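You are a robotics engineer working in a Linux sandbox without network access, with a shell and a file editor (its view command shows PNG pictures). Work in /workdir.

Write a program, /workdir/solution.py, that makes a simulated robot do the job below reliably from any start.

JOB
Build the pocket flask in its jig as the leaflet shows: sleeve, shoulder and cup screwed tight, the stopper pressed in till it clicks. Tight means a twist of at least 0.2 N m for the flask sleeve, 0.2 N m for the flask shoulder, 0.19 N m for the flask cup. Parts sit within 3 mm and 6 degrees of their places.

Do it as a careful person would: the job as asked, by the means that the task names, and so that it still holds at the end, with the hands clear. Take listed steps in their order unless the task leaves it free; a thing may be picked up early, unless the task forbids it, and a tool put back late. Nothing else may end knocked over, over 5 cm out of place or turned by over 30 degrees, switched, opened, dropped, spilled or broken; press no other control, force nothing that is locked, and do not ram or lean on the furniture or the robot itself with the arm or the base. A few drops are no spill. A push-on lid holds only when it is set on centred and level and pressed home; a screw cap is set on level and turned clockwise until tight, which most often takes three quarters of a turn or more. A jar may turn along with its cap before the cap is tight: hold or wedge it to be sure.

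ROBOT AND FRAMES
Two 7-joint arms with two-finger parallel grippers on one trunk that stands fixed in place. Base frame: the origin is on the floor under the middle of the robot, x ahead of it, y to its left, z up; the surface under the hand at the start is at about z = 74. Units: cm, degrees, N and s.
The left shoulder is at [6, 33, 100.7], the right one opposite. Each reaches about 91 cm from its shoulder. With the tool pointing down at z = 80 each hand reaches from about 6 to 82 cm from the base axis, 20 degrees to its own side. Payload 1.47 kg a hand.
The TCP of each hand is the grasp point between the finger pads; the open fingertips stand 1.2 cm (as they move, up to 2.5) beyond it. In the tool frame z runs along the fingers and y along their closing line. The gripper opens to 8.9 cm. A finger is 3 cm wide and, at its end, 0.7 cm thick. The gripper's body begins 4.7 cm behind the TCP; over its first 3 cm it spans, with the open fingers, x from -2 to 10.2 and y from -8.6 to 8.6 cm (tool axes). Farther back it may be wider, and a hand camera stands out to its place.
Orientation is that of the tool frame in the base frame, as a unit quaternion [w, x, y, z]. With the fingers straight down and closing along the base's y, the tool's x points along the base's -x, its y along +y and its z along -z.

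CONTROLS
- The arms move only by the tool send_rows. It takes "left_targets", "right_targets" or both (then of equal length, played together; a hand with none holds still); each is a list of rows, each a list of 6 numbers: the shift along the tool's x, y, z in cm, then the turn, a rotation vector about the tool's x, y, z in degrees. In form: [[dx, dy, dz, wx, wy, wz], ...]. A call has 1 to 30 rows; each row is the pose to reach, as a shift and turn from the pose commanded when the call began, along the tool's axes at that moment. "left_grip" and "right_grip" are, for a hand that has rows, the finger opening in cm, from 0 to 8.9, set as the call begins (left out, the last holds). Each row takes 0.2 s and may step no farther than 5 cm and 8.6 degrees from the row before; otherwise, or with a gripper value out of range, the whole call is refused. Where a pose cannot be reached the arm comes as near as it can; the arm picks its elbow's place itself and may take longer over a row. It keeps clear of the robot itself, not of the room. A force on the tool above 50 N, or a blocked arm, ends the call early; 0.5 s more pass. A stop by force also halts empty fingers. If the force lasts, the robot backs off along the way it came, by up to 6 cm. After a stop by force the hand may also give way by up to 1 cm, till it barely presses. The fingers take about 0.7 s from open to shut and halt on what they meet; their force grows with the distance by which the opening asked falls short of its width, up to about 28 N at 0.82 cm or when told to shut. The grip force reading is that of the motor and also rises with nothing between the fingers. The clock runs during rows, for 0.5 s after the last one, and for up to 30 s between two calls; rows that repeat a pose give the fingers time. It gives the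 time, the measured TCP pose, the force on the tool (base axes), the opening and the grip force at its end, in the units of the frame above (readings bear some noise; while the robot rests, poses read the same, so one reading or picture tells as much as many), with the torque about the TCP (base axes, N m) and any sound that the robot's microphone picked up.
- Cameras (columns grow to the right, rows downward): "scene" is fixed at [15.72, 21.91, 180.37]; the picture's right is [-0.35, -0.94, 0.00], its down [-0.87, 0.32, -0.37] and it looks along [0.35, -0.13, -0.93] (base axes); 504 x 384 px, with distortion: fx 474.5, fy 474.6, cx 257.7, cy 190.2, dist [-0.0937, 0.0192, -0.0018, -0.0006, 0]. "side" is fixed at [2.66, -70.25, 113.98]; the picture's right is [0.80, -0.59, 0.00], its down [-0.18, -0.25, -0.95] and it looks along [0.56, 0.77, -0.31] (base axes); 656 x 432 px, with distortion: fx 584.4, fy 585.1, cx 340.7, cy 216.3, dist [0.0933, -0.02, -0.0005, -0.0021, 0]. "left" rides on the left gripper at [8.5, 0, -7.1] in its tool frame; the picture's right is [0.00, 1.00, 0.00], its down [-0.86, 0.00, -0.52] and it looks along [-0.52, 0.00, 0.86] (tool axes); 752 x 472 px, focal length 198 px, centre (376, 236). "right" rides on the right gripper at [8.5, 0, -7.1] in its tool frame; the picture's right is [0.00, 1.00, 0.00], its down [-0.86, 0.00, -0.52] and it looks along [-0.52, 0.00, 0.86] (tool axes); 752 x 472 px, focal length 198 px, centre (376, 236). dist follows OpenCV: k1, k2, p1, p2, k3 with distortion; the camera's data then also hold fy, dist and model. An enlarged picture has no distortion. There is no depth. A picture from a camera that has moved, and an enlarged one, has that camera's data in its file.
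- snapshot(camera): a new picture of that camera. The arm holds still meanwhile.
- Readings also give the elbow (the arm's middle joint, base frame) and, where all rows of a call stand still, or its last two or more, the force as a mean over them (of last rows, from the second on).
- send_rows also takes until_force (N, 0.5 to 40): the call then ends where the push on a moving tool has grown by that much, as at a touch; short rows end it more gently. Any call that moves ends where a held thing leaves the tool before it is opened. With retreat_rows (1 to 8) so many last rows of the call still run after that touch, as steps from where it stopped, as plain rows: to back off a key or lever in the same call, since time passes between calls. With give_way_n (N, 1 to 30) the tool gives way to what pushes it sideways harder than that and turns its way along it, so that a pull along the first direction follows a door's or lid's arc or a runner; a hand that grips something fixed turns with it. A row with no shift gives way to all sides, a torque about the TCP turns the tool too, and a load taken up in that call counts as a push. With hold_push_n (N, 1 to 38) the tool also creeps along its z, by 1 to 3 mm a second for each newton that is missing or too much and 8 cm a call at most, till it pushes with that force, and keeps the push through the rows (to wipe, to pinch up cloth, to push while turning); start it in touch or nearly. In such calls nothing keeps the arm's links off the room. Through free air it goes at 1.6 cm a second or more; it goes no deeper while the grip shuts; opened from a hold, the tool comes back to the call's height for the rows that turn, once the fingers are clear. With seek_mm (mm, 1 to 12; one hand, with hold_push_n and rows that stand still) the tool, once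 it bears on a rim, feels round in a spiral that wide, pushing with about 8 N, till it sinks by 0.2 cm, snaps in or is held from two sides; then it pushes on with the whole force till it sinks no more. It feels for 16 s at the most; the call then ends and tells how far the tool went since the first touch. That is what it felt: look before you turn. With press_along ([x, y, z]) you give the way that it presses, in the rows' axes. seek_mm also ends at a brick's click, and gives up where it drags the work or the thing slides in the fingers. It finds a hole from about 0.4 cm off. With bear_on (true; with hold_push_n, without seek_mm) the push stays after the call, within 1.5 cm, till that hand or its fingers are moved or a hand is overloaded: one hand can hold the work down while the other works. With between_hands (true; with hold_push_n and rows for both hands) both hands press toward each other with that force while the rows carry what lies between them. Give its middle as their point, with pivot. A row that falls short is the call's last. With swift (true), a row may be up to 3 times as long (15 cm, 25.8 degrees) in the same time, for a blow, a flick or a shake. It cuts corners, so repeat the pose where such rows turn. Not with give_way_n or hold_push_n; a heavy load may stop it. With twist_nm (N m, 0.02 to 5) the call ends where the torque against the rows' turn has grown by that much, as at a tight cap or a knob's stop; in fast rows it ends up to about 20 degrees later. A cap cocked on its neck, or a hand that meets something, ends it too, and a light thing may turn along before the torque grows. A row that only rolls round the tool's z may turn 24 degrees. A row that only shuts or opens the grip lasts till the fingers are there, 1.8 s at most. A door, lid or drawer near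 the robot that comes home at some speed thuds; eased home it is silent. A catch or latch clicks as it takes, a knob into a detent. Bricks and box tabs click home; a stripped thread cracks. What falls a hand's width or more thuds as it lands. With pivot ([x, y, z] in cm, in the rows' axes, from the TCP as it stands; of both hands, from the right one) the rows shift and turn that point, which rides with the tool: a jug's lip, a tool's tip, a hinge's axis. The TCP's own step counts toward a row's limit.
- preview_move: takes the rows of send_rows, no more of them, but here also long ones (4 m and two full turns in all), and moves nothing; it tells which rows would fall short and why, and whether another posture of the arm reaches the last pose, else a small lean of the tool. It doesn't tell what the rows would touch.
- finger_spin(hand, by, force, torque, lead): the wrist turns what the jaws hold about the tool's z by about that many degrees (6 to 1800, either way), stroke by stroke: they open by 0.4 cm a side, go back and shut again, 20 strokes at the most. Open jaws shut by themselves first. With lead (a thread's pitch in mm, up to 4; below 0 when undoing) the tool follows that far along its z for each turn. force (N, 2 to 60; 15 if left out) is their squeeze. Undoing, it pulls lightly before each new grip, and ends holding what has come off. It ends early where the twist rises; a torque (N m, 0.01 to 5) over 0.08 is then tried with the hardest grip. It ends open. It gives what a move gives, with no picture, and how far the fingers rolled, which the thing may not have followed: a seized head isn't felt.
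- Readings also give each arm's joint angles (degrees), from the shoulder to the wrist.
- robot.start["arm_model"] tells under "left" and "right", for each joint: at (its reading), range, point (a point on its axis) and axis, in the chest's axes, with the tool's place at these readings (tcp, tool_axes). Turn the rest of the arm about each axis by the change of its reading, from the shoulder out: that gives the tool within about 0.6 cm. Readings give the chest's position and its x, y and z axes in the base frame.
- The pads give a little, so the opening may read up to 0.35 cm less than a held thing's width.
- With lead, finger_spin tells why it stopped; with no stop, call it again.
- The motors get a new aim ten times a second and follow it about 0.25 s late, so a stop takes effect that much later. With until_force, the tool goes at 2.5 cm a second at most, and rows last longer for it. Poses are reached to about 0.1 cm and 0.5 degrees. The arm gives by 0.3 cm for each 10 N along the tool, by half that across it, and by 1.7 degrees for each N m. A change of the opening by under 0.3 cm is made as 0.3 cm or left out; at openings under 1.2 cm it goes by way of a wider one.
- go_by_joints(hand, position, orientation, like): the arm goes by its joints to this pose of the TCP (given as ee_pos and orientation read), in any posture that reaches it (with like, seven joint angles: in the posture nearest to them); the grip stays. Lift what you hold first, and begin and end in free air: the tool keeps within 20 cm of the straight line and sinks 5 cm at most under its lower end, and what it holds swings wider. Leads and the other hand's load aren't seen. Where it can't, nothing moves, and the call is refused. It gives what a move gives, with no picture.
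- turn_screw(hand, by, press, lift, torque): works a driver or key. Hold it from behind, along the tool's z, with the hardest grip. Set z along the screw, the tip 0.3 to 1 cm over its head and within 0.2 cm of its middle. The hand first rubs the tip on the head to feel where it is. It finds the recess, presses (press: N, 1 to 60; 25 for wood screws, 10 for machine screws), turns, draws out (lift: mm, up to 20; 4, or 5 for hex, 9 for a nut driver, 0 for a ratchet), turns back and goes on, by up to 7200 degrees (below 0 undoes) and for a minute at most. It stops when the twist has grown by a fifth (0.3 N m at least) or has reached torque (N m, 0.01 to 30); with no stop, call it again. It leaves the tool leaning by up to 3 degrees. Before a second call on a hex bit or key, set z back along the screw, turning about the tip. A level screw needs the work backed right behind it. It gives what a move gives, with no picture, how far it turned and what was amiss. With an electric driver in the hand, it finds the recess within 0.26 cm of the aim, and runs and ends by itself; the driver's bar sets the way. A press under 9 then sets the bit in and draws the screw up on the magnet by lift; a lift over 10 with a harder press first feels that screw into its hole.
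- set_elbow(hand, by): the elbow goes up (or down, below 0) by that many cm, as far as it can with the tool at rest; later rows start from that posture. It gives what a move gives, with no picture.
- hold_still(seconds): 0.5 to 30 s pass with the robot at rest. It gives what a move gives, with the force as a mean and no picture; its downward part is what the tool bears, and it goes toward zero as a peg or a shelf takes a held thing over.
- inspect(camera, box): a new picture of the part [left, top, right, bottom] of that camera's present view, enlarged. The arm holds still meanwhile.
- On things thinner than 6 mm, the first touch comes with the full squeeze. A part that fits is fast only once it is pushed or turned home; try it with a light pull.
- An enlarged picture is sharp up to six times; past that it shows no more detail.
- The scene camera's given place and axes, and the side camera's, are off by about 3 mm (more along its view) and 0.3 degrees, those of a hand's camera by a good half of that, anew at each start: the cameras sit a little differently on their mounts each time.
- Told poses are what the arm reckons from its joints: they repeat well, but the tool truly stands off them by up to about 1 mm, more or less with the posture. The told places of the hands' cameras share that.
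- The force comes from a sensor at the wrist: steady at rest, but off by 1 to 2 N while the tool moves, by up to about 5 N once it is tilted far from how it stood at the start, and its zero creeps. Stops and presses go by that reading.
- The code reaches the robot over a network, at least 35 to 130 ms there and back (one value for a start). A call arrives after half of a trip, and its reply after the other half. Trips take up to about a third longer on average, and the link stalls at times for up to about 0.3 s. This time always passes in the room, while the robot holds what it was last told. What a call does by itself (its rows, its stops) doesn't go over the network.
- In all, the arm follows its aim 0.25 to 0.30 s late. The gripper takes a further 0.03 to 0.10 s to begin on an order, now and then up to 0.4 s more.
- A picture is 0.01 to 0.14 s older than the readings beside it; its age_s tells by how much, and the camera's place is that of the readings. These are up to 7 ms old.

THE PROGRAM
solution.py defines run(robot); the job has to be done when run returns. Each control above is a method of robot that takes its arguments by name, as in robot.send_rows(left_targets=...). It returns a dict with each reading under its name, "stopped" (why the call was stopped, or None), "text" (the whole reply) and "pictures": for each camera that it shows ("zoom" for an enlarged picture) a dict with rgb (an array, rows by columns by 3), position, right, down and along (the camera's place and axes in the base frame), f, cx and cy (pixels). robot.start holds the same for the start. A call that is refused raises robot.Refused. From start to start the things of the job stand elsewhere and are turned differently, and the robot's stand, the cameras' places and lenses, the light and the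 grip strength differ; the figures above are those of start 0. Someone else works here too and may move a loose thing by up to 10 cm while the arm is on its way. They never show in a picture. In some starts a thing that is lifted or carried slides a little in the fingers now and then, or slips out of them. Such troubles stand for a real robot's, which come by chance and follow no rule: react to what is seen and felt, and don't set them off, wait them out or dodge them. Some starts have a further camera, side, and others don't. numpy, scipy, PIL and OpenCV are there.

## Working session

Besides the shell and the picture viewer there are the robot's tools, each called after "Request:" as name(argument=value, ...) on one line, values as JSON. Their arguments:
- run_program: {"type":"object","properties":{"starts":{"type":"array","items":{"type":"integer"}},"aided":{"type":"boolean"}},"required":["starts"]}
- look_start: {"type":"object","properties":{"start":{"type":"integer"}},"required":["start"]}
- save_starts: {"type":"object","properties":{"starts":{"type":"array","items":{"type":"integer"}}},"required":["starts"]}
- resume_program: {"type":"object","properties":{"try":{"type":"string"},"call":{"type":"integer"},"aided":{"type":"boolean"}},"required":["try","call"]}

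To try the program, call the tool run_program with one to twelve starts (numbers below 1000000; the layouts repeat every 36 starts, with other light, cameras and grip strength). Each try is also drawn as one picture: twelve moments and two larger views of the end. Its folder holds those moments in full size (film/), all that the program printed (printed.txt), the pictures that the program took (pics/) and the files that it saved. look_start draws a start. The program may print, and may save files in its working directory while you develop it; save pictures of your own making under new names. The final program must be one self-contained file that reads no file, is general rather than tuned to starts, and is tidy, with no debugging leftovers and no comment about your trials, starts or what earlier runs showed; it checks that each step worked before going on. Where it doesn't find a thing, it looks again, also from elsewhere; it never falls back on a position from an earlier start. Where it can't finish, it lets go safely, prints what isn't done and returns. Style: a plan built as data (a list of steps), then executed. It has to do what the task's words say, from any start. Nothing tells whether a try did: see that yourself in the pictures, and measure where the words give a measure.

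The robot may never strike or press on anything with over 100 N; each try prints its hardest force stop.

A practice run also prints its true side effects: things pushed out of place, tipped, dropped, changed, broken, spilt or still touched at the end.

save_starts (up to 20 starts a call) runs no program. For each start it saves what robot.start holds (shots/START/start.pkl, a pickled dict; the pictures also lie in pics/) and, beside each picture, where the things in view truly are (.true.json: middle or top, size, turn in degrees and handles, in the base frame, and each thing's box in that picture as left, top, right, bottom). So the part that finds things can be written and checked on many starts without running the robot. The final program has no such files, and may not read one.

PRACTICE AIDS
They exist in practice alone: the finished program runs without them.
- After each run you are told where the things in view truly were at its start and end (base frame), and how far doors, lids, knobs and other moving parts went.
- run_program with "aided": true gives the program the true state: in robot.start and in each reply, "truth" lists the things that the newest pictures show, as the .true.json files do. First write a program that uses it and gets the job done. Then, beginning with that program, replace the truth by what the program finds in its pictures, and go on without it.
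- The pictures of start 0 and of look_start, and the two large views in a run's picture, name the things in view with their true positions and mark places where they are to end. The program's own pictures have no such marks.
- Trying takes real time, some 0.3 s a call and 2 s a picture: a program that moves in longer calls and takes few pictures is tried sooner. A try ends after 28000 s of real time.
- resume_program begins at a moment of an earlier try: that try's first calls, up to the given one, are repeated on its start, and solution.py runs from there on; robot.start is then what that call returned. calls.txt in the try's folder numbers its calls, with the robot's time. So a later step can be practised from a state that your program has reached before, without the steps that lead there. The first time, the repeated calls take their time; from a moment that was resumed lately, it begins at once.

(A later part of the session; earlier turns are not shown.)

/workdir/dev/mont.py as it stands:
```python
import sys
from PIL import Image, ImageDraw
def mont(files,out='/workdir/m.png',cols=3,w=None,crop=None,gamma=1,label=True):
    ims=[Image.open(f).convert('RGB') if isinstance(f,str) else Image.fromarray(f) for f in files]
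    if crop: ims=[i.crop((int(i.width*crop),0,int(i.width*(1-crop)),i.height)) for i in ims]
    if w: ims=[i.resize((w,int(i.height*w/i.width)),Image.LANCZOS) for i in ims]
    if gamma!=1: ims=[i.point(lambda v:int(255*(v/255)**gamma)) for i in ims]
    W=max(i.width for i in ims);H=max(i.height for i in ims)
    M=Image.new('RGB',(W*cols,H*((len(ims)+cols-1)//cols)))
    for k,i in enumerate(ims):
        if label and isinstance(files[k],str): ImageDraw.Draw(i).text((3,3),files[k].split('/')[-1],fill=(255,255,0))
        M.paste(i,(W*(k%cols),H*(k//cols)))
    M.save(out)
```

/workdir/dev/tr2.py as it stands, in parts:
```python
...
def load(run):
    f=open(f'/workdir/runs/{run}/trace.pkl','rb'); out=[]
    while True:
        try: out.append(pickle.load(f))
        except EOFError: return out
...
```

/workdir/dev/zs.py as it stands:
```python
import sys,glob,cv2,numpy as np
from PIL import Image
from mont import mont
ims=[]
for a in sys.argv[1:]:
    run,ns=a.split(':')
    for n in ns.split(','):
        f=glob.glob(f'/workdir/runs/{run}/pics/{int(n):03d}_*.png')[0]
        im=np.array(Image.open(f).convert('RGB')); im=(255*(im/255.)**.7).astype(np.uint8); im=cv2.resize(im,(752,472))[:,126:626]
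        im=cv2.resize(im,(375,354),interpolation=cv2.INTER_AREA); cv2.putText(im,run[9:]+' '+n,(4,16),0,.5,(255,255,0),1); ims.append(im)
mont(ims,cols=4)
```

Request:
run_program(starts=[403,388,393,372,373,374,375,376,377,378,379,380])

```text
start 403: the program ran to its end; ended at 827 s after 285 calls; force stops 0; side effects: none; picture: runs/066_start403/film.png
truly, at the start (base frame, cm): flask foot middle [68.0, 24.0, 75.6], turned -84.0 degrees; foot spring middle [42.2, -6.8, 74.8], turned -61.0 degrees; liner cushion middle [45.5, 20.4, 75.1], turned 13.0 degrees; slim glass liner middle [53.0, -5.0, 80.2], turned 84.0 degrees; spacer ring middle [42.3, 35.2, 74.6], turned 137.0 degrees; neck seal middle [51.9, -15.4, 74.4], turned -79.0 degrees; carrying ring middle [62.5, -10.5, 76.3], turned -90.0 degrees; inner beaker middle [39.2, -15.7, 75.3], turned 127.0 degrees; flask sleeve middle [59.9, 46.0, 76.9], turned 95.0 degrees; flask shoulder middle [66.7, 14.5, 76.0], turned 78.0 degrees; flask stopper middle [75.0, -11.2, 75.3], turned -92.0 degrees; flask cup middle [50.2, -24.6, 76.0], turned 169.0 degrees; temperature probe middle [45.7, -36.4, 74.7], turned 0.0 degrees; test flask middle [64.5, -40.0, 83.9], turned -90.0 degrees; temperature probe middle [37.7, -36.4, 74.7], turned 0.0 degrees; temperature probe middle [41.7, -37.6, 74.7], turned 0.0 degrees
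truly, at the end (base frame, cm): flask foot middle [56.5, 14.0, 76.8], turned -91.0 degrees; foot spring middle [56.5, 14.0, 77.6], turned -69.0 degrees; liner cushion middle [56.5, 14.0, 79.1], turned 12.0 degrees; slim glass liner middle [56.5, 14.0, 85.1], turned 84.0 degrees; spacer ring middle [56.5, 14.0, 89.3], turned 137.0 degrees; neck seal middle [56.5, 14.0, 91.2], turned -96.0 degrees; carrying ring middle [56.6, 13.0, 92.1], turned -89.0 degrees; inner beaker middle [56.6, 14.1, 94.7], turned 38.0 degrees; flask sleeve middle [56.5, 14.0, 84.1], turned 119.0 degrees; flask shoulder middle [56.5, 14.0, 92.0], turned -101.0 degrees; flask stopper middle [56.5, 14.0, 94.1], turned -91.0 degrees; flask cup middle [56.5, 14.0, 94.5], turned 119.0 degrees; test flask middle [64.5, -40.0, 83.9], turned -90.0 degrees; temperature probe middle [45.7, -36.4, 74.7], turned 0.0 degrees; temperature probe middle [49.7, -37.6, 74.7], turned 0.0 degrees; temperature probe middle [41.7, -37.6, 74.7], turned 0.0 degrees
flask foot: done
foot spring: done
liner cushion: done
glass liner: done
spacer ring: done
flask sleeve: done
neck seal: done
flask shoulder: done
carrying ring: done
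flask stopper: done
inner beaker: done
flask cup: done
The flask is built.

start 388: the program ran to its end; ended at 894 s after 322 calls; force stops 0; side effects: none; picture: runs/066_start388/film.png
truly, at the start (base frame, cm): flask foot middle [57.0, 25.6, 75.6], turned -59.0 degrees; foot spring middle [62.1, -38.7, 74.8], turned -63.0 degrees; liner cushion middle [65.5, 8.1, 75.1], turned 99.0 degrees; slim glass liner middle [41.9, -4.6, 80.2], turned -104.0 degrees; spacer ring middle [34.7, 10.1, 74.6], turned -118.0 degrees; neck seal middle [50.4, -8.3, 74.4], turned -72.0 degrees; carrying ring middle [62.5, -25.6, 76.3], turned -90.0 degrees; inner beaker middle [67.8, -6.4, 75.3], turned -32.0 degrees; flask sleeve middle [48.3, 36.8, 76.9], turned 11.0 degrees; flask shoulder middle [39.8, -21.0, 76.0], turned 179.0 degrees; flask stopper middle [49.3, -35.4, 75.3], turned -41.0 degrees; flask cup middle [50.6, -24.8, 76.0], turned -167.0 degrees
truly, at the end (base frame, cm): flask foot middle [56.5, -1.0, 76.8], turned -30.0 degrees; foot spring middle [56.5, -1.0, 77.6], turned -54.0 degrees; liner cushion middle [56.4, -1.0, 79.1], turned 100.0 degrees; slim glass liner middle [56.5, -1.0, 85.1], turned -104.0 degrees; spacer ring middle [56.5, -1.0, 89.3], turned -120.0 degrees; neck seal middle [56.4, -1.1, 91.2], turned -72.0 degrees; carrying ring middle [56.5, -2.0, 92.1], turned -88.0 degrees; inner beaker middle [56.4, -1.0, 94.7], turned -30.0 degrees; flask sleeve middle [56.5, -1.0, 84.1], turned 90.0 degrees; flask shoulder middle [56.5, -1.0, 92.0], turned 0.0 degrees; flask stopper middle [56.5, -1.0, 94.1], turned -40.0 degrees; flask cup middle [56.5, -1.0, 94.5], turned 14.0 degrees; temperature probe middle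 [45.7, -51.4, 74.7], turned 0.0 degrees; test flask middle [64.5, -55.0, 83.9], turned -90.0 degrees; temperature probe middle [53.7, -51.4, 74.7], turned 0.0 degrees; temperature probe middle [49.7, -52.6, 74.7], turned 0.0 degrees
flask foot: done
foot spring: the foot spring does not show where it was looked for
foot spring: done
liner cushion: done
glass liner: done
spacer ring: done
flask sleeve: done
neck seal: done
flask shoulder: done
carrying ring: done
flask stopper: done
inner beaker: done
flask cup: done
The flask is built.

start 393: the program ran to its end; ended at 1014 s after 365 calls; force stops 0; side effects: none; picture: runs/066_start393/film.png
truly, at the start (base frame, cm): flask foot middle [49.1, 2.3, 75.6], turned 137.0 degrees; foot spring middle [60.1, -21.7, 74.8], turned 169.0 degrees; liner cushion middle [53.0, 13.6, 75.1], turned -149.0 degrees; slim glass liner middle [73.1, 5.6, 76.8], turned -146.0 degrees; spacer ring middle [73.5, 27.1, 74.6], turned 141.0 degrees; neck seal middle [76.4, 6.0, 74.4], turned 124.0 degrees; carrying ring middle [72.5, -25.6, 76.3], turned -90.0 degrees; inner beaker middle [71.0, -10.3, 75.3], turned 52.0 degrees; flask sleeve middle [61.1, 30.1, 76.9], turned 44.0 degrees; flask shoulder middle [61.9, -15.4, 76.0], turned -109.0 degrees; flask stopper middle [57.0, -35.1, 75.3], turned 84.0 degrees; flask cup middle [47.6, -23.2, 76.0], turned -112.0 degrees; temperature probe middle [47.7, -51.4, 74.7], turned 0.0 degrees
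truly, at the end (base frame, cm): flask foot middle [66.5, -1.0, 76.8], turned 148.0 degrees; foot spring middle [66.5, -1.0, 77.6], turned 168.0 degrees; liner cushion middle [66.5, -1.0, 79.1], turned -151.0 degrees; slim glass liner middle [66.5, -1.0, 85.1], turned -156.0 degrees; spacer ring middle [66.5, -1.0, 89.3], turned 136.0 degrees; neck seal middle [66.4, -1.0, 91.2], turned 117.0 degrees; carrying ring middle [66.5, -2.0, 92.1], turned -91.0 degrees; inner beaker middle [66.5, -1.1, 94.7], turned 33.0 degrees; flask sleeve middle [66.5, -1.0, 84.1], turned 98.0 degrees; flask shoulder middle [66.5, -1.0, 92.0], turned 71.0 degrees; flask stopper middle [66.5, -1.0, 94.1], turned 63.0 degrees; flask cup middle [66.5, -1.0, 94.5], turned -12.0 degrees; temperature probe middle [47.7, -51.4, 74.7], turned 0.0 degrees; temperature probe middle [51.7, -52.6, 74.7], turned 0.0 degrees; temperature probe middle [55.7, -51.4, 74.7], turned 0.0 degrees; temperature probe middle [59.7, -52.6, 74.7], turned 0.0 degrees
flask foot: done
foot spring: done
liner cushion: done
glass liner: it lies otherwise than it seemed to
glass liner: done
spacer ring: done
flask sleeve: done
neck seal: done
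flask shoulder: done
carrying ring: done
flask stopper: done
inner beaker: done
flask cup: done
The flask is built.

start 372: the program ran to its end; ended at 899 s after 304 calls; force stops 0; side effects: none; picture: runs/066_start372/film.png
truly, at the start (base frame, cm): flask foot middle [49.3, 24.8, 75.6], turned 177.0 degrees; foot spring middle [65.2, -2.7, 74.8], turned 47.0 degrees; liner cushion middle [35.1, 33.9, 75.1], turned 112.0 degrees; slim glass liner middle [47.2, -10.0, 80.2], turned -26.0 degrees; spacer ring middle [45.7, 13.3, 74.6], turned 99.0 degrees; neck seal middle [43.8, 6.2, 74.4], turned -174.0 degrees; carrying ring middle [57.5, -20.6, 76.3], turned -90.0 degrees; inner beaker middle [34.4, 1.5, 75.3], turned -16.0 degrees; flask sleeve middle [48.1, 40.7, 76.9], turned 50.0 degrees; flask shoulder middle [34.7, 17.8, 76.0], turned 77.0 degrees; flask stopper middle [43.3, -17.3, 75.3], turned 60.0 degrees; flask cup middle [41.6, -32.2, 76.0], turned 158.0 degrees; test flask middle [59.5, -50.0, 83.9], turned -90.0 degrees; temperature probe middle [40.7, -46.4, 74.7], turned 0.0 degrees; temperature probe middle [48.7, -46.4, 74.7], turned 0.0 degrees; temperature probe middle [44.7, -47.6, 74.7], turned 0.0 degrees
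truly, at the end (base frame, cm): flask foot middle [51.5, 4.0, 76.8], turned 149.0 degrees; foot spring middle [51.5, 4.0, 77.6], turned 50.0 degrees; liner cushion middle [51.4, 4.0, 79.1], turned 109.0 degrees; slim glass liner middle [51.5, 3.9, 85.1], turned -28.0 degrees; spacer ring middle [51.5, 3.9, 89.3], turned 107.0 degrees; neck seal middle [51.5, 3.9, 91.2], turned -176.0 degrees; carrying ring middle [51.5, 3.0, 92.1], turned -92.0 degrees; inner beaker middle [51.5, 4.0, 94.7], turned -15.0 degrees; flask sleeve middle [51.5, 4.0, 84.1], turned 88.0 degrees; flask shoulder middle [51.5, 4.0, 92.0], turned -104.0 degrees; flask stopper middle [51.5, 4.0, 94.1], turned 59.0 degrees; flask cup middle [51.5, 4.0, 94.5], turned -23.0 degrees; test flask middle [59.5, -50.0, 83.9], turned -90.0 degrees; temperature probe middle [48.7, -46.4, 74.7], turned 0.0 degrees; temperature probe middle [40.7, -46.4, 74.7], turned 0.0 degrees; temperature probe middle [44.7, -47.6, 74.7], turned 0.0 degrees
flask foot: done
foot spring: done
liner cushion: done
glass liner: done
spacer ring: done
flask sleeve: done
neck seal: done
flask shoulder: done
carrying ring: done
flask stopper: done
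inner beaker: done
flask cup: done
The flask is built.

start 373: the program ran to its end; ended at 915 s after 329 calls; force stops 0; side effects: none; picture: runs/066_start373/film.png
truly, at the start (base frame, cm): flask foot middle [34.5, 23.9, 75.6], turned 100.0 degrees; foot spring middle [47.5, -18.7, 74.8], turned 83.0 degrees; liner cushion middle [59.6, 13.2, 75.1], turned 78.0 degrees; slim glass liner middle [64.8, -7.4, 80.2], turned -37.0 degrees; spacer ring middle [36.7, 13.5, 74.6], turned 67.0 degrees; neck seal middle [33.9, -11.9, 74.4], turned -166.0 degrees; carrying ring middle [57.5, -20.6, 76.3], turned -90.0 degrees; inner beaker middle [41.8, -32.8, 75.3], turned -107.0 degrees; flask sleeve middle [50.7, 30.4, 76.9], turned 19.0 degrees; flask shoulder middle [51.4, -5.9, 76.0], turned -54.0 degrees; flask stopper middle [41.3, -6.8, 75.3], turned 94.0 degrees; flask cup middle [64.2, 2.3, 76.0], turned 134.0 degrees; test flask middle [59.5, -50.0, 83.9], turned -90.0 degrees; temperature probe middle [48.7, -46.4, 74.7], turned 0.0 degrees; temperature probe middle [40.7, -46.4, 74.7], turned 0.0 degrees; temperature probe middle [44.7, -47.6, 74.7], turned 0.0 degrees
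truly, at the end (base frame, cm): flask foot middle [51.5, 4.0, 76.8], turned 89.0 degrees; foot spring middle [51.5, 4.0, 77.6], turned 89.0 degrees; liner cushion middle [51.6, 4.0, 79.1], turned 75.0 degrees; slim glass liner middle [51.5, 4.0, 85.1], turned -37.0 degrees; spacer ring middle [51.5, 4.0, 89.3], turned 68.0 degrees; neck seal middle [51.5, 4.0, 91.2], turned -162.0 degrees; carrying ring middle [51.5, 3.0, 92.1], turned -90.0 degrees; inner beaker middle [51.5, 4.1, 94.7], turned -107.0 degrees; flask sleeve middle [51.5, 4.0, 84.1], turned 79.0 degrees; flask shoulder middle [51.5, 4.0, 92.0], turned 127.0 degrees; flask stopper middle [51.5, 4.0, 94.1], turned 94.0 degrees; flask cup middle [51.5, 4.0, 94.5], turned -46.0 degrees; test flask middle [59.5, -50.0, 83.9], turned -90.0 degrees; temperature probe middle [48.7, -46.4, 74.7], turned 0.0 degrees; temperature probe middle [40.7, -46.4, 74.7], turned 0.0 degrees; temperature probe middle [44.7, -47.6, 74.7], turned 0.0 degrees
flask foot: done
foot spring: done
liner cushion: done
glass liner: done
spacer ring: done
flask sleeve: done
neck seal: it sits askew
neck seal: done
flask shoulder: done
carrying ring: it sits askew
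carrying ring: done
flask stopper: done
inner beaker: done
flask cup: done
The flask is built.

start 374: the program ran to its end; ended at 895 s after 316 calls; force stops 0; side effects: none; picture: runs/066_start374/film.png
truly, at the start (base frame, cm): flask foot middle [79.0, 7.3, 75.6], turned 101.0 degrees; foot spring middle [52.2, 5.1, 74.8], turned -16.0 degrees; liner cushion middle [77.2, 20.0, 75.2], turned -173.0 degrees; slim glass liner middle [54.1, 16.3, 80.2], turned 111.0 degrees; spacer ring middle [49.9, 31.0, 74.6], turned -36.0 degrees; neck seal middle [56.4, -7.0, 74.4], turned 67.0 degrees; carrying ring middle [72.5, -15.6, 76.3], turned -90.0 degrees; inner beaker middle [46.1, 12.6, 75.3], turned -93.0 degrees; flask sleeve middle [60.0, 42.5, 76.9], turned -177.0 degrees; flask shoulder middle [63.0, 25.4, 76.0], turned -155.0 degrees; flask stopper middle [62.0, 0.7, 75.3], turned -41.0 degrees; flask cup middle [69.6, -27.9, 76.0], turned 31.0 degrees; temperature probe middle [47.7, -41.4, 74.7], turned 0.0 degrees; temperature probe middle [55.7, -41.4, 74.7], turned 0.0 degrees; temperature probe middle [51.7, -42.6, 74.7], turned 0.0 degrees; temperature probe middle [59.7, -42.6, 74.7], turned 0.0 degrees
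truly, at the end (base frame, cm): flask foot middle [66.5, 9.0, 76.8], turned 91.0 degrees; foot spring middle [66.5, 9.0, 77.6], turned -8.0 degrees; liner cushion middle [66.5, 9.0, 79.1], turned -171.0 degrees; slim glass liner middle [66.5, 9.0, 85.1], turned 113.0 degrees; spacer ring middle [66.5, 9.0, 89.3], turned -33.0 degrees; neck seal middle [66.6, 8.9, 91.2], turned 22.0 degrees; carrying ring middle [66.5, 8.0, 92.1], turned -89.0 degrees; inner beaker middle [66.5, 9.0, 94.7], turned -93.0 degrees; flask sleeve middle [66.5, 9.0, 84.1], turned -82.0 degrees; flask shoulder middle [66.5, 9.0, 92.0], turned 27.0 degrees; flask stopper middle [66.5, 9.0, 94.1], turned -41.0 degrees; flask cup middle [66.5, 9.0, 94.5], turned -59.0 degrees; temperature probe middle [47.7, -41.4, 74.7], turned 0.0 degrees; temperature probe middle [51.7, -42.6, 74.7], turned 0.0 degrees; temperature probe middle [55.7, -41.4, 74.7], turned 0.0 degrees; temperature probe middle [59.7, -42.6, 74.7], turned 0.0 degrees
flask foot: done
foot spring: done
liner cushion: done
glass liner: done
spacer ring: done
flask sleeve: done
neck seal: done
flask shoulder: done
carrying ring: done
flask stopper: done
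inner beaker: done
flask cup: done
The flask is built.

start 375: the program ran to its end; ended at 1033 s after 372 calls; force stops 0; side effects: none; picture: runs/066_start375/film.png
truly, at the start (base frame, cm): flask foot middle [53.8, 3.9, 75.6], turned -64.0 degrees; foot spring middle [61.4, -13.8, 74.8], turned -155.0 degrees; liner cushion middle [49.8, 19.0, 75.1], turned -143.0 degrees; slim glass liner middle [59.7, 21.8, 80.2], turned -67.0 degrees; spacer ring middle [54.5, 32.5, 74.6], turned -6.0 degrees; neck seal middle [82.9, -8.3, 74.4], turned -73.0 degrees; carrying ring middle [72.5, -25.6, 76.3], turned -90.0 degrees; inner beaker middle [45.2, -19.6, 75.3], turned 30.0 degrees; flask sleeve middle [75.8, 25.6, 76.9], turned 29.0 degrees; flask shoulder middle [54.6, -11.2, 76.0], turned 32.0 degrees; flask stopper middle [60.0, -31.1, 75.3], turned 140.0 degrees; flask cup middle [56.4, -23.5, 76.0], turned -149.0 degrees; temperature probe middle [47.7, -51.4, 74.7], turned 0.0 degrees; temperature probe middle [55.7, -51.4, 74.7], turned 0.0 degrees; temperature probe middle [51.7, -52.6, 74.7], turned 0.0 degrees; temperature probe middle [59.7, -52.6, 74.7], turned 0.0 degrees
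truly, at the end (base frame, cm): flask foot middle [66.5, -1.0, 76.8], turned -92.0 degrees; foot spring middle [66.5, -1.1, 77.6], turned -160.0 degrees; liner cushion middle [66.5, -1.1, 79.1], turned -147.0 degrees; slim glass liner middle [66.5, -1.1, 85.1], turned -65.0 degrees; spacer ring middle [66.5, -1.1, 89.3], turned 25.0 degrees; neck seal middle [66.4, -1.1, 91.2], turned -123.0 degrees; carrying ring middle [66.5, -2.0, 92.1], turned -91.0 degrees; inner beaker middle [66.5, -1.0, 94.7], turned -52.0 degrees; flask sleeve middle [66.5, -1.0, 84.1], turned -91.0 degrees; flask shoulder middle [66.5, -1.0, 92.0], turned -150.0 degrees; flask stopper middle [66.5, -1.0, 94.1], turned 137.0 degrees; flask cup middle [66.5, -1.0, 94.5], turned -10.0 degrees; temperature probe middle [47.7, -51.4, 74.7], turned 0.0 degrees; temperature probe middle [51.7, -52.6, 74.7], turned 0.0 degrees; temperature probe middle [55.7, -51.4, 74.7], turned 0.0 degrees; temperature probe middle [59.7, -52.6, 74.7], turned 0.0 degrees
flask foot: done
foot spring: done
liner cushion: done
glass liner: done
spacer ring: done
flask sleeve: done
neck seal: stopped in row 6 (right hand): the force on the tool changed by as much as was asked; the commanded pose now lies on the row's line, as far along as the tool got
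neck seal: done
flask shoulder: done
carrying ring: done
flask stopper: done
inner beaker: done
flask cup: done
The flask is built.

start 376: the program ran to its end; ended at 952 s after 342 calls; force stops 0; side effects: none; picture: runs/066_start376/film.png
truly, at the start (base frame, cm): flask foot middle [82.9, 34.7, 75.6], turned 72.0 degrees; foot spring middle [51.3, -23.1, 74.8], turned -100.0 degrees; liner cushion middle [59.7, -2.7, 75.1], turned 49.0 degrees; slim glass liner middle [52.7, 7.7, 80.2], turned 101.0 degrees; spacer ring middle [66.6, 17.5, 74.6], turned -168.0 degrees; neck seal middle [53.6, 38.2, 74.4], turned -114.0 degrees; carrying ring middle [72.5, -15.6, 76.3], turned -90.0 degrees; inner beaker middle [79.6, 9.1, 75.3], turned -157.0 degrees; flask sleeve middle [67.8, 35.7, 76.9], turned -46.0 degrees; flask shoulder middle [62.9, -16.7, 76.0], turned -129.0 degrees; flask stopper middle [55.0, -29.5, 75.3], turned 155.0 degrees; flask cup middle [73.8, -26.0, 76.0], turned -158.0 degrees; temperature probe middle [47.7, -41.4, 74.7], turned 0.0 degrees; temperature probe middle [51.7, -42.6, 74.7], turned 0.0 degrees; temperature probe middle [55.7, -41.4, 74.7], turned 0.0 degrees; temperature probe middle [59.7, -42.6, 74.7], turned 0.0 degrees
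truly, at the end (base frame, cm): flask foot middle [66.5, 9.0, 76.8], turned 89.0 degrees; foot spring middle [66.6, 9.0, 77.6], turned -161.0 degrees; liner cushion middle [66.6, 9.0, 79.1], turned 48.0 degrees; slim glass liner middle [66.6, 9.0, 85.1], turned 100.0 degrees; spacer ring middle [66.6, 9.0, 89.3], turned -169.0 degrees; neck seal middle [66.7, 8.9, 91.2], turned -110.0 degrees; carrying ring middle [66.6, 8.0, 92.1], turned -90.0 degrees; inner beaker middle [66.5, 9.1, 94.7], turned 143.0 degrees; flask sleeve middle [66.5, 9.0, 84.1], turned -139.0 degrees; flask shoulder middle [66.5, 9.0, 92.0], turned 11.0 degrees; flask stopper middle [66.5, 9.0, 94.1], turned -105.0 degrees; flask cup middle [66.5, 9.0, 94.5], turned 24.0 degrees; temperature probe middle [47.7, -41.4, 74.7], turned 0.0 degrees; temperature probe middle [51.7, -42.6, 74.7], turned 0.0 degrees; temperature probe middle [55.7, -41.4, 74.7], turned 0.0 degrees; temperature probe middle [59.7, -42.6, 74.7], turned 0.0 degrees
flask foot: done
foot spring: done
liner cushion: done
glass liner: done
spacer ring: done
flask sleeve: done
neck seal: done
flask shoulder: done
carrying ring: done
flask stopper: done
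inner beaker: done
flask cup: done
The flask is built.

start 377: the program ran to its end; ended at 806 s after 279 calls; force stops 0; side effects: none; picture: runs/066_start377/film.png
truly, at the start (base frame, cm): flask foot middle [49.6, -14.3, 75.6], turned 80.0 degrees; foot spring middle [58.6, -43.0, 74.8], turned -60.0 degrees; liner cushion middle [71.3, 17.5, 75.1], turned 143.0 degrees; slim glass liner middle [52.1, 12.3, 80.2], turned -33.0 degrees; spacer ring middle [57.2, 34.2, 74.6], turned 2.0 degrees; neck seal middle [41.6, 8.7, 74.4], turned -158.0 degrees; carrying ring middle [62.4, -25.5, 76.3], turned -90.0 degrees; inner beaker middle [51.7, -25.3, 75.3], turned 76.0 degrees; flask sleeve middle [41.0, 24.3, 76.9], turned 58.0 degrees; flask shoulder middle [40.9, -7.5, 76.0], turned -104.0 degrees; flask stopper middle [70.8, 9.3, 75.3], turned 62.0 degrees; flask cup middle [43.2, -37.4, 76.0], turned -11.0 degrees; temperature probe middle [37.7, -51.4, 74.7], turned 0.0 degrees; temperature probe middle [45.7, -51.4, 74.7], turned 0.0 degrees
truly, at the end (base frame, cm): flask foot middle [56.5, -1.0, 76.8], turned 89.0 degrees; foot spring middle [56.5, -1.0, 77.6], turned -66.0 degrees; liner cushion middle [56.6, -1.0, 79.1], turned 141.0 degrees; slim glass liner middle [56.6, -1.0, 85.1], turned -34.0 degrees; spacer ring middle [56.5, -1.0, 89.3], turned 7.0 degrees; neck seal middle [56.6, -0.9, 91.2], turned -155.0 degrees; carrying ring middle [56.5, -2.1, 92.1], turned -92.0 degrees; inner beaker middle [56.4, -1.0, 94.7], turned 75.0 degrees; flask sleeve middle [56.5, -1.0, 84.1], turned 91.0 degrees; flask shoulder middle [56.5, -1.0, 92.0], turned 76.0 degrees; flask stopper middle [56.5, -1.0, 94.1],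 turned 60.0 degrees; flask cup middle [56.5, -1.0, 94.5], turned 165.0 degrees; temperature probe middle [45.7, -51.4, 74.7], turned 0.0 degrees; test flask middle [64.5, -55.0, 83.9], turned -90.0 degrees; temperature probe middle [53.7, -51.4, 74.7], turned 0.0 degrees; temperature probe middle [49.7, -52.6, 74.7], turned 0.0 degrees
flask foot: done
foot spring: done
liner cushion: done
glass liner: done
spacer ring: done
flask sleeve: done
neck seal: done
flask shoulder: done
carrying ring: done
flask stopper: done
inner beaker: done
flask cup: done
The flask is built.

start 378: the program ran to its end; ended at 917 s after 324 calls; force stops 0; side effects: none; picture: runs/066_start378/film.png
truly, at the start (base frame, cm): flask foot middle [63.5, 16.5, 75.6], turned -72.0 degrees; foot spring middle [83.4, -14.7, 74.8], turned -12.0 degrees; liner cushion middle [77.7, 7.6, 75.1], turned 165.0 degrees; slim glass liner middle [48.5, 12.4, 80.2], turned 108.0 degrees; spacer ring middle [61.6, 26.6, 74.6], turned -68.0 degrees; neck seal middle [76.5, -3.5, 74.4], turned -170.0 degrees; carrying ring middle [72.5, -20.6, 76.3], turned -90.0 degrees; inner beaker middle [58.0, 2.1, 75.3], turned 87.0 degrees; flask sleeve middle [73.1, 40.8, 76.9], turned 53.0 degrees; flask shoulder middle [52.3, -6.0, 76.0], turned 134.0 degrees; flask stopper middle [61.6, -34.6, 75.3], turned 138.0 degrees; flask cup middle [63.4, -13.4, 76.0], turned -177.0 degrees; temperature probe middle [47.7, -46.4, 74.7], turned 0.0 degrees; temperature probe middle [51.7, -47.6, 74.7], turned 0.0 degrees; temperature probe middle [55.7, -46.4, 74.7], turned 0.0 degrees
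truly, at the end (base frame, cm): flask foot middle [66.5, 4.0, 76.8], turned -92.0 degrees; foot spring middle [66.5, 3.9, 77.6], turned 60.0 degrees; liner cushion middle [66.5, 3.9, 79.1], turned 166.0 degrees; slim glass liner middle [66.6, 3.9, 85.1], turned 108.0 degrees; spacer ring middle [66.5, 3.9, 89.3], turned -71.0 degrees; neck seal middle [66.6, 3.9, 91.2], turned -169.0 degrees; carrying ring middle [66.6, 3.0, 92.1], turned -87.0 degrees; inner beaker middle [66.5, 4.0, 94.7], turned 87.0 degrees; flask sleeve middle [66.5, 4.0, 84.1], turned -122.0 degrees; flask shoulder middle [66.5, 4.0, 92.0], turned 23.0 degrees; flask stopper middle [66.5, 4.0, 94.1], turned -153.0 degrees; flask cup middle [66.5, 4.0, 94.5], turned -8.0 degrees; temperature probe middle [47.7, -46.4, 74.7], turned 0.0 degrees; temperature probe middle [51.7, -47.6, 74.7], turned 0.0 degrees; temperature probe middle [55.7, -46.4, 74.7], turned 0.0 degrees; temperature probe middle [59.7, -47.6, 74.7], turned 0.0 degrees
flask foot: done
foot spring: done
liner cushion: done
glass liner: done
spacer ring: done
flask sleeve: done
neck seal: done
flask shoulder: done
carrying ring: done
flask stopper: done
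inner beaker: done
flask cup: done
The flask is built.

start 379: the program ran to its end; ended at 907 s after 328 calls; force stops 0; side effects: none; picture: runs/066_start379/film.png
truly, at the start (base frame, cm): flask foot middle [49.2, 33.7, 75.6], turned 170.0 degrees; foot spring middle [48.5, -1.8, 74.8], turned 84.0 degrees; liner cushion middle [78.3, 18.1, 75.1], turned 18.0 degrees; slim glass liner middle [55.3, 18.5, 80.2], turned -169.0 degrees; spacer ring middle [64.7, 17.1, 74.6], turned -169.0 degrees; neck seal middle [58.7, 3.2, 74.4], turned -165.0 degrees; carrying ring middle [72.5, -15.6, 76.3], turned -90.0 degrees; inner beaker middle [49.7, 4.2, 75.3], turned 90.0 degrees; flask sleeve middle [78.6, 43.7, 76.9], turned -144.0 degrees; flask shoulder middle [47.4, 17.8, 76.0], turned -3.0 degrees; flask stopper middle [74.4, 0.0, 75.3], turned 111.0 degrees; flask cup middle [58.8, -19.6, 76.0], turned -31.0 degrees
truly, at the end (base frame, cm): flask foot middle [66.5, 9.0, 76.8], turned 148.0 degrees; foot spring middle [66.5, 9.0, 77.6], turned 25.0 degrees; liner cushion middle [66.5, 9.0, 79.1], turned 18.0 degrees; slim glass liner middle [66.5, 9.0, 85.1], turned -170.0 degrees; spacer ring middle [66.5, 9.0, 89.3], turned -170.0 degrees; neck seal middle [66.5, 9.0, 91.2], turned -170.0 degrees; carrying ring middle [66.5, 8.0, 92.1], turned -92.0 degrees; inner beaker middle [66.5, 9.0, 94.7], turned 87.0 degrees; flask sleeve middle [66.5, 9.0, 84.1], turned -131.0 degrees; flask shoulder middle [66.5, 9.0, 92.0], turned 177.0 degrees; flask stopper middle [66.5, 9.0, 94.1], turned 109.0 degrees; flask cup middle [66.5, 9.0, 94.5], turned 107.0 degrees; temperature probe middle [47.7, -41.4, 74.7], turned 0.0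 degrees; temperature probe middle [51.7, -42.6, 74.7], turned 0.0 degrees; temperature probe middle [55.7, -41.4, 74.7], turned 0.0 degrees; temperature probe middle [59.7, -42.6, 74.7], turned 0.0 degrees
flask foot: done
foot spring: done
liner cushion: done
glass liner: done
spacer ring: done
flask sleeve: done
neck seal: done
flask shoulder: done
carrying ring: done
flask stopper: done
inner beaker: the inner beaker does not show where it was looked for
inner beaker: done
flask cup: done
The flask is built.

start 380: the program ran to its end; ended at 888 s after 303 calls; force stops 0; side effects: none; picture: runs/066_start380/film.png
truly, at the start (base frame, cm): flask foot middle [53.6, 17.1, 75.6], turned -92.0 degrees; foot spring middle [74.1, -10.9, 74.8], turned 140.0 degrees; liner cushion middle [65.3, -10.4, 75.1], turned 15.0 degrees; slim glass liner middle [43.7, -4.7, 80.2], turned -4.0 degrees; spacer ring middle [74.9, 13.8, 74.6], turned -87.0 degrees; neck seal middle [60.2, 9.1, 74.4], turned 162.0 degrees; carrying ring middle [67.5, -25.6, 76.3], turned -90.0 degrees; inner beaker middle [45.4, -23.0, 75.3], turned 44.0 degrees; flask sleeve middle [42.4, 25.2, 76.9], turned -56.0 degrees; flask shoulder middle [71.2, 2.3, 76.0], turned 55.0 degrees; flask stopper middle [56.3, -17.2, 75.3], turned -44.0 degrees; flask cup middle [62.5, -35.2, 76.0], turned 43.0 degrees
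truly, at the end (base frame, cm): flask foot middle [61.5, -1.0, 76.8], turned -91.0 degrees; foot spring middle [61.5, -1.1, 77.6], turned 149.0 degrees; liner cushion middle [61.5, -1.1, 79.1], turned 20.0 degrees; slim glass liner middle [61.5, -1.1, 85.1], turned -3.0 degrees; spacer ring middle [61.5, -1.0, 89.3], turned -91.0 degrees; neck seal middle [61.5, -1.0, 91.2], turned 167.0 degrees; carrying ring middle [61.5, -2.0, 92.1], turned -89.0 degrees; inner beaker middle [61.4, -1.1, 94.7], turned 37.0 degrees; flask sleeve middle [61.5, -1.0, 84.1], turned -127.0 degrees; flask shoulder middle [61.5, -1.0, 92.0], turned -95.0 degrees; flask stopper middle [61.5, -1.0, 94.1], turned -44.0 degrees; flask cup middle [61.5, -1.0, 94.5], turned -137.0 degrees; temperature probe middle [42.7, -51.4, 74.7], turned 0.0 degrees; temperature probe middle [50.7, -51.4, 74.7], turned 0.0 degrees; temperature probe middle [46.7, -52.6, 74.7], turned 0.0 degrees; temperature probe middle [54.7, -52.6, 74.7], turned 0.0 degrees
flask foot: done
foot spring: done
liner cushion: done
glass liner: done
spacer ring: done
flask sleeve: done
neck seal: done
flask shoulder: done
carrying ring: done
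flask stopper: done
inner beaker: done
flask cup: done
The flask is built.
```

View /workdir/runs/066_start403/film.png

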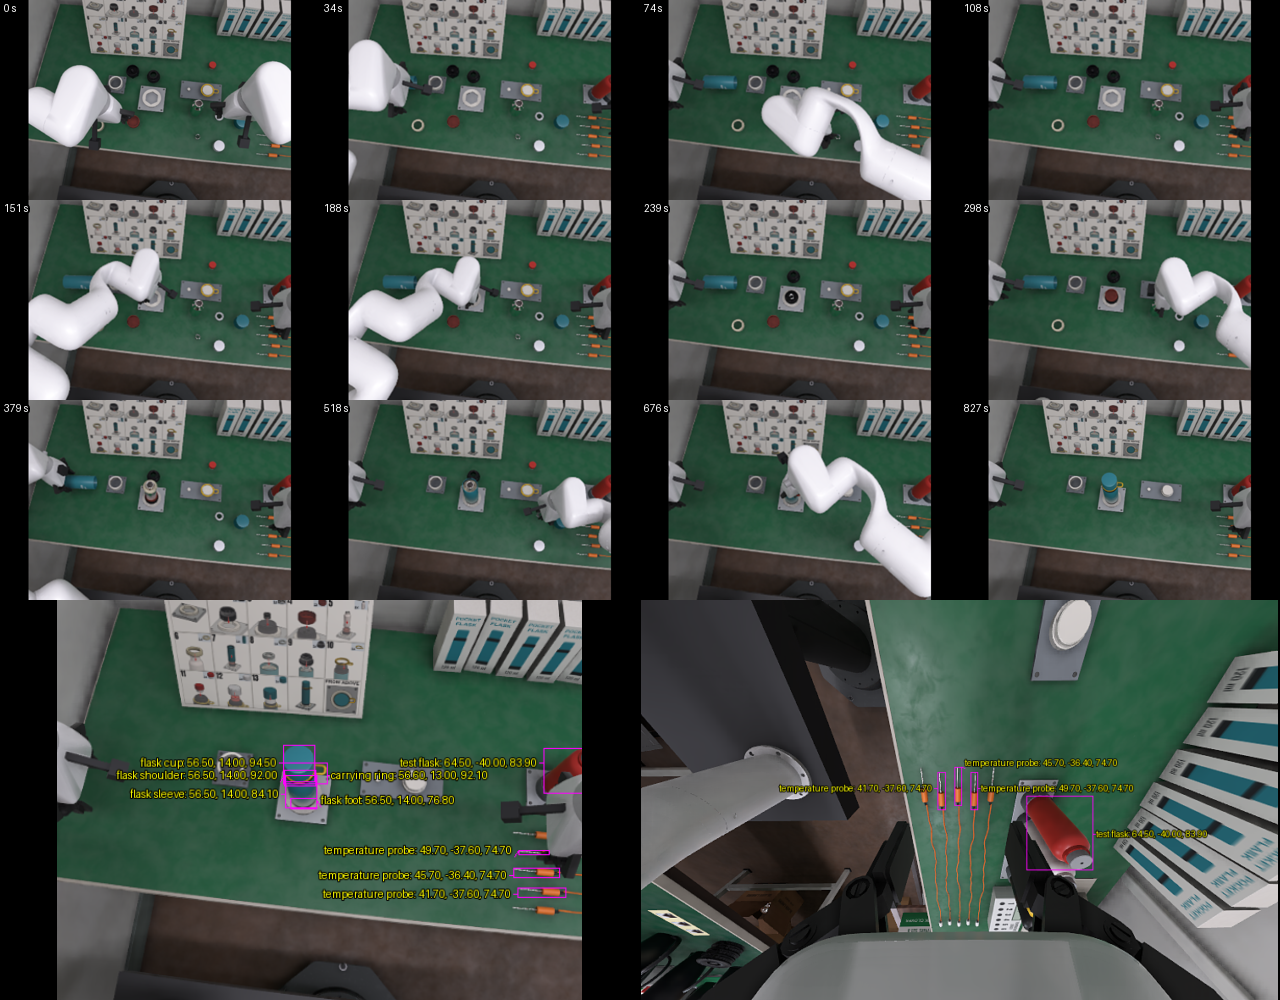

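```bash
cd /workdir; cmp solution.py dev/solution_066.py && echo same; for s in 375 388 379 393 373; do echo "== $s"; grep -n finger_spin runs/066_start$s/calls.txt | tr '\n' ';'; echo; ls runs/066_start$s/pics | grep png | sed 's/.png//; s/_zoom//; s/_left/L/; s/_right/R/' | tr '\n' ' '; echo; done
```

```text
same
== 375
206:206 567.2 s finger_spin;298:298 828.8 s finger_spin;368:368 1025.7 s finger_spin;
000L 000R 000_scene 000_side 008L 011L 013L 016L 018L 022L 029R 033R 035R 038R 040R 042R 048 052 059 062 069 071 078 086 087 094 101 107 108 114 120 126 127 133 138 146 157 163 164 170 173 180 181 186 190 192 199 205 213 222 225 232 233 250 258L 260L 262L 264L 266L 268L 273R 275R 278R 280R 282R 284R 288 292 299 306 310 316 317 324 329 335 336 348 351 357 358 364 368 374 375 382 385 391 392 399 402 408 409 421 
== 388
218:218 590.8 s finger_spin;253:253 707.7 s finger_spin;318:318 886.8 s finger_spin;
000L 000R 000_scene 000_side 007L 010L 012L 014L 017L 020L 027R 031R 033R 035R 038R 040R 048 052 058 062 069 073 078 086 087 094 100 106L 108L 110L 112L 114L 117L 124R 127R 129R 131R 133R 136R 141 147 151 157 158 164 170 176 177 182 188 195 196 201 206 212 213 218 222 224 230 237 241 248 249 259 262 269 270 277 282 289 290 297 300 306 307 312 316 322 323 330 334 340 341 347 350 358 359 366 
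== 379
178:178 496.9 s finger_spin;214:214 609.5 s finger_spin;324:324 900.7 s finger_spin;
000L 000R 000_scene 000_side 007L 010L 012L 014L 017L 020L 027R 030R 032R 034R 037R 039R 047 051 057 061 068 072 077 085 086 092 097 104 105 111 116 122 123 130 134 140 141 151 155 162 163 169 173 176 182 189 193 199 200 216 219 225 226 237 240 247 248 255 259 265 266 272 275 282 283 291 295 299L 301L 303L 305L 307L 309L 314R 316R 318R 320R 322R 325R 330 333 341 342 347 351 357 358 372 
== 393
247:247 660.6 s finger_spin;291:291 801.4 s finger_spin;361:361 1000.3 s finger_spin;
000L 000R 000_scene 000_side 007L 010L 012L 014L 017L 020L 027R 031R 033R 035R 038R 040R 046 050 057 060 067 069 075 083 084 090 096 105 106 111 118 125 126 132 135 143 151 158 166 168 173 179L 181L 183L 185L 187L 190L 196R 198R 201R 203R 205R 207R 213 216 223 224 229 232 239 240 245 248 251 257 264 267 273 274 291 295 302 303 314 318 325 326 338 341 347 348 353 357 363 364 371 374 382 383 388 392 399 400 412 
== 373
176:176 476.2 s finger_spin;229:229 650.4 s finger_spin;325:325 908.0 s finger_spin;
000L 000R 000_scene 000_side 007L 010L 012L 014L 017L 020L 027R 031R 033R 035R 038R 040R 047 053 061 066 073 077 082 089 090 095 102 108 109 115 122 128 129 136 141 148 149 154 159 166 167 172 176 178 185 191 196 202 203 214 219 226 227 239 252 256 264 265 272 275 281 282 297 299 313 314 320 325 331 332 339 343 349 350 355 359 366 367 374 
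```

```bash
cd /workdir/dev; python zs.py 066_start375:232,233,250,288,292,299,306,310 066_start388:94,100,141,147 066_start379:291,295,330,333; sed -n 206,262p ../runs/066_start375/calls.txt | tr '\n' ';'; python - <<'E'
import json,glob,numpy as np
np.set_printoptions(precision=1,suppress=True)
for n in (250,288,292,299,306,310):
    d=json.load(open(glob.glob(f'/workdir/runs/066_start375/pics/{n:03d}_*.json')[0]))
    C=np.c_[d['right'],d['down'],d['along']]; T=np.c_[[0,1,0],[-0.857,0,-0.516],[-0.516,0,0.857]]; R=C@T.T
    print(n,'tcp',np.array(d['position'])-R@[8.5,0,-7.1],'x',R[:,0],'z',R[:,2])
E
```

```text
206 567.2 s finger_spin;207 568.7 s send_rows;208 570.6 s send_rows;209 570.7 s inspect;210 574.8 s send_rows;211 582.0 s send_rows;212 587.1 s send_rows;213 593.9 s send_rows;214 595.5 s send_rows;215 597.4 s send_rows;216 597.5 s snapshot;217 599.6 s send_rows;218 599.7 s snapshot;219 601.8 s send_rows;220 602.0 s snapshot;221 604.5 s send_rows;222 604.6 s snapshot;223 606.5 s send_rows;224 606.6 s snapshot;225 608.7 s send_rows;226 608.8 s snapshot;227 615.5 s send_rows;228 622.6 s send_rows;229 624.3 s send_rows;230 626.2 s send_rows;231 626.3 s snapshot;232 628.4 s send_rows;233 628.5 s snapshot;234 630.6 s send_rows;235 630.7 s snapshot;236 633.2 s send_rows;237 633.4 s snapshot;238 635.3 s send_rows;239 635.4 s snapshot;240 637.5 s send_rows;241 637.6 s snapshot;242 651.5 s send_rows;243 655.0 s send_rows;244 663.4 s send_rows;245 663.5 s inspect;246 670.5 s send_rows;247 672.6 s send_rows;248 672.7 s inspect;249 676.5 s send_rows;250 678.9 s send_rows;251 680.8 s send_rows;252 682.5 s send_rows;253 687.6 s send_rows;254 689.7 s send_rows;255 689.9 s inspect;256 691.3 s send_rows;257 695.4 s send_rows;258 697.0 s send_rows;259 698.7 s send_rows;260 700.4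 s send_rows;261 704.2 s send_rows;262 704.3 s inspect;250 tcp [66.5 -1.1 95.6] x [ 1.  -0.2  0. ] z [ 0. -0. -1.]
288 tcp [49.4 -5.6 84.7] x [-1.  -0.3 -0. ] z [ 0.  0. -1.]
292 tcp [48.1 -5.3 82.2] x [-1.   0.1 -0. ] z [ 0. -0. -1.]
299 tcp [59.1 15.7 80.9] x [-0.2 -0.4  0.9] z [-0.5 -0.8 -0.4]
306 tcp [58.5 14.8 83.3] x [-0.7 -0.7  0. ] z [ 0. -0. -1.]
310 tcp [58.6 14.9 79.3] x [ 0.2 -1.   0.1] z [ 0.  -0.1 -1. ]
```

View /workdir/m.png

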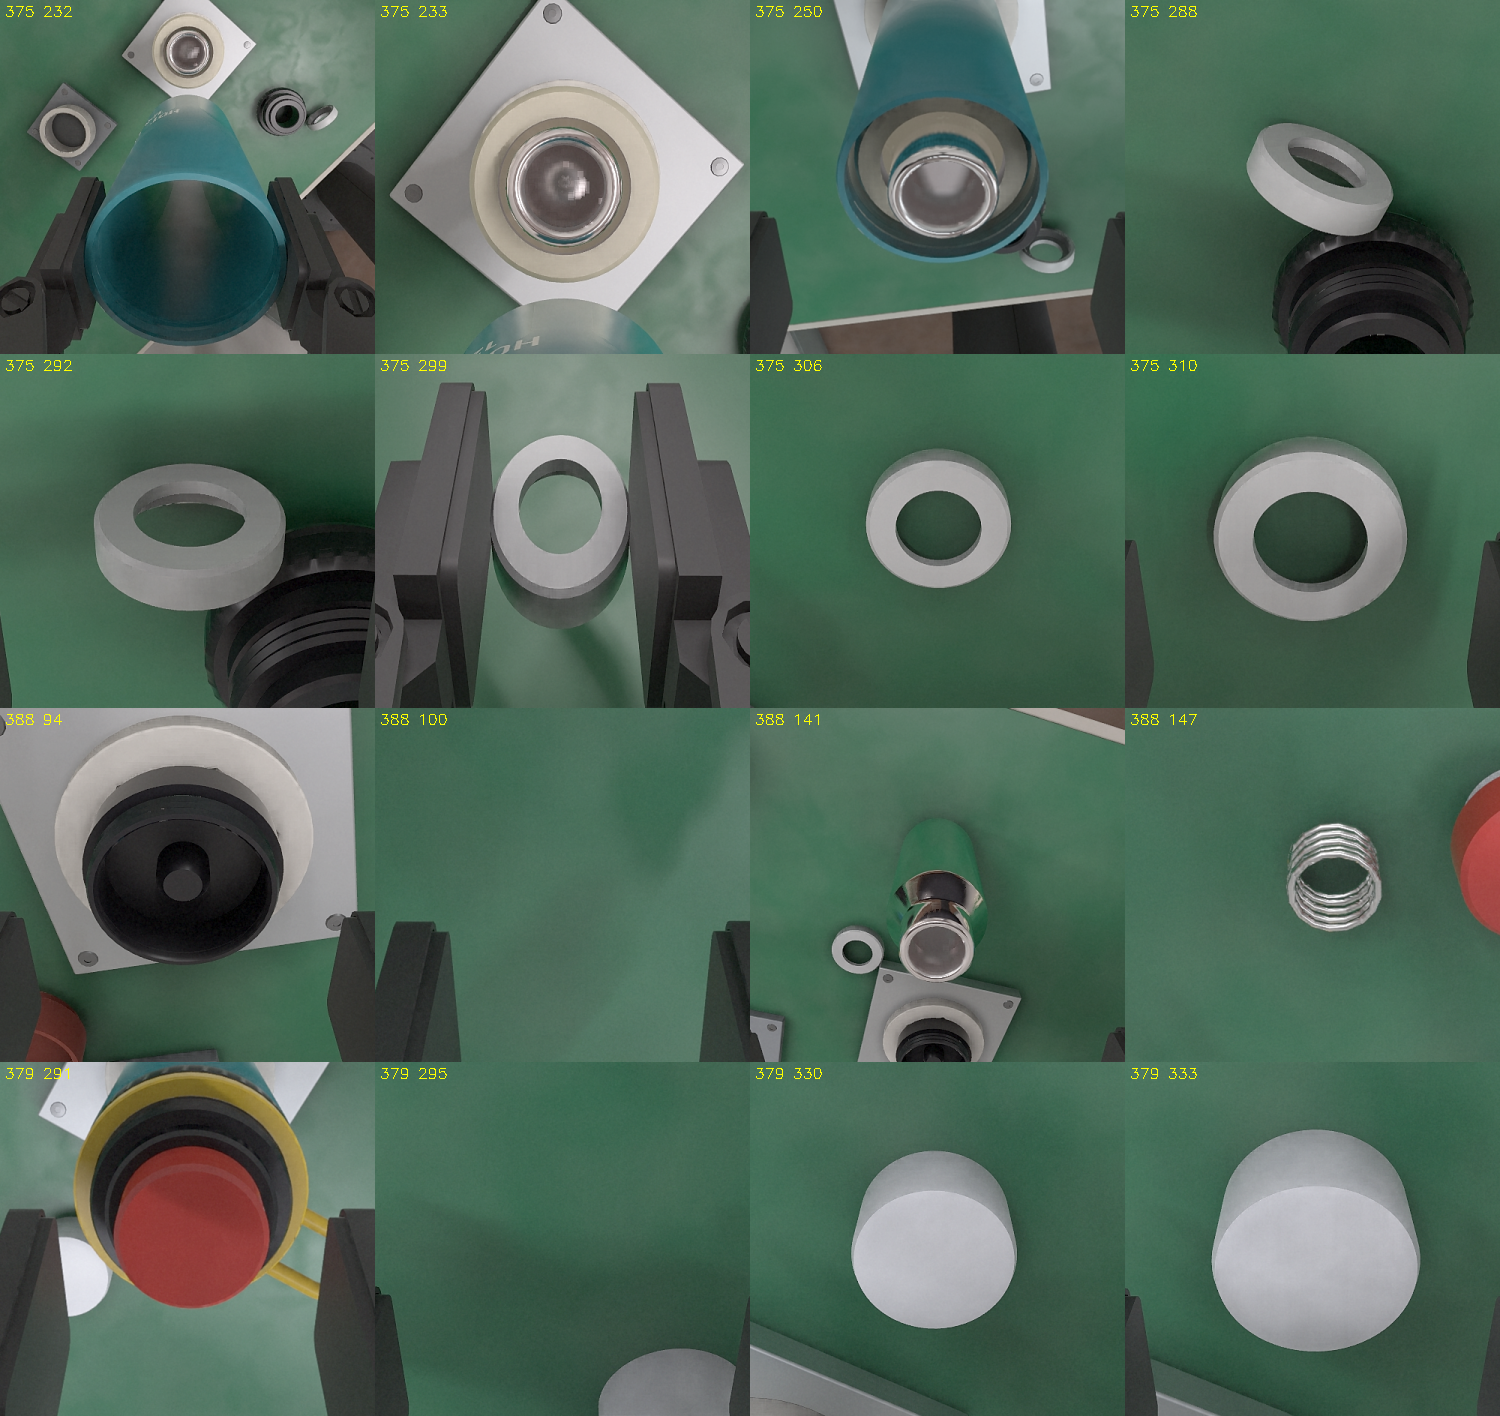

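```bash
cd /workdir/dev; python zs.py 066_start375:133,138,146,157,163,173,190,199 066_start393:132,135,143,151,158,166,168,173
```

```text
(no output)
```

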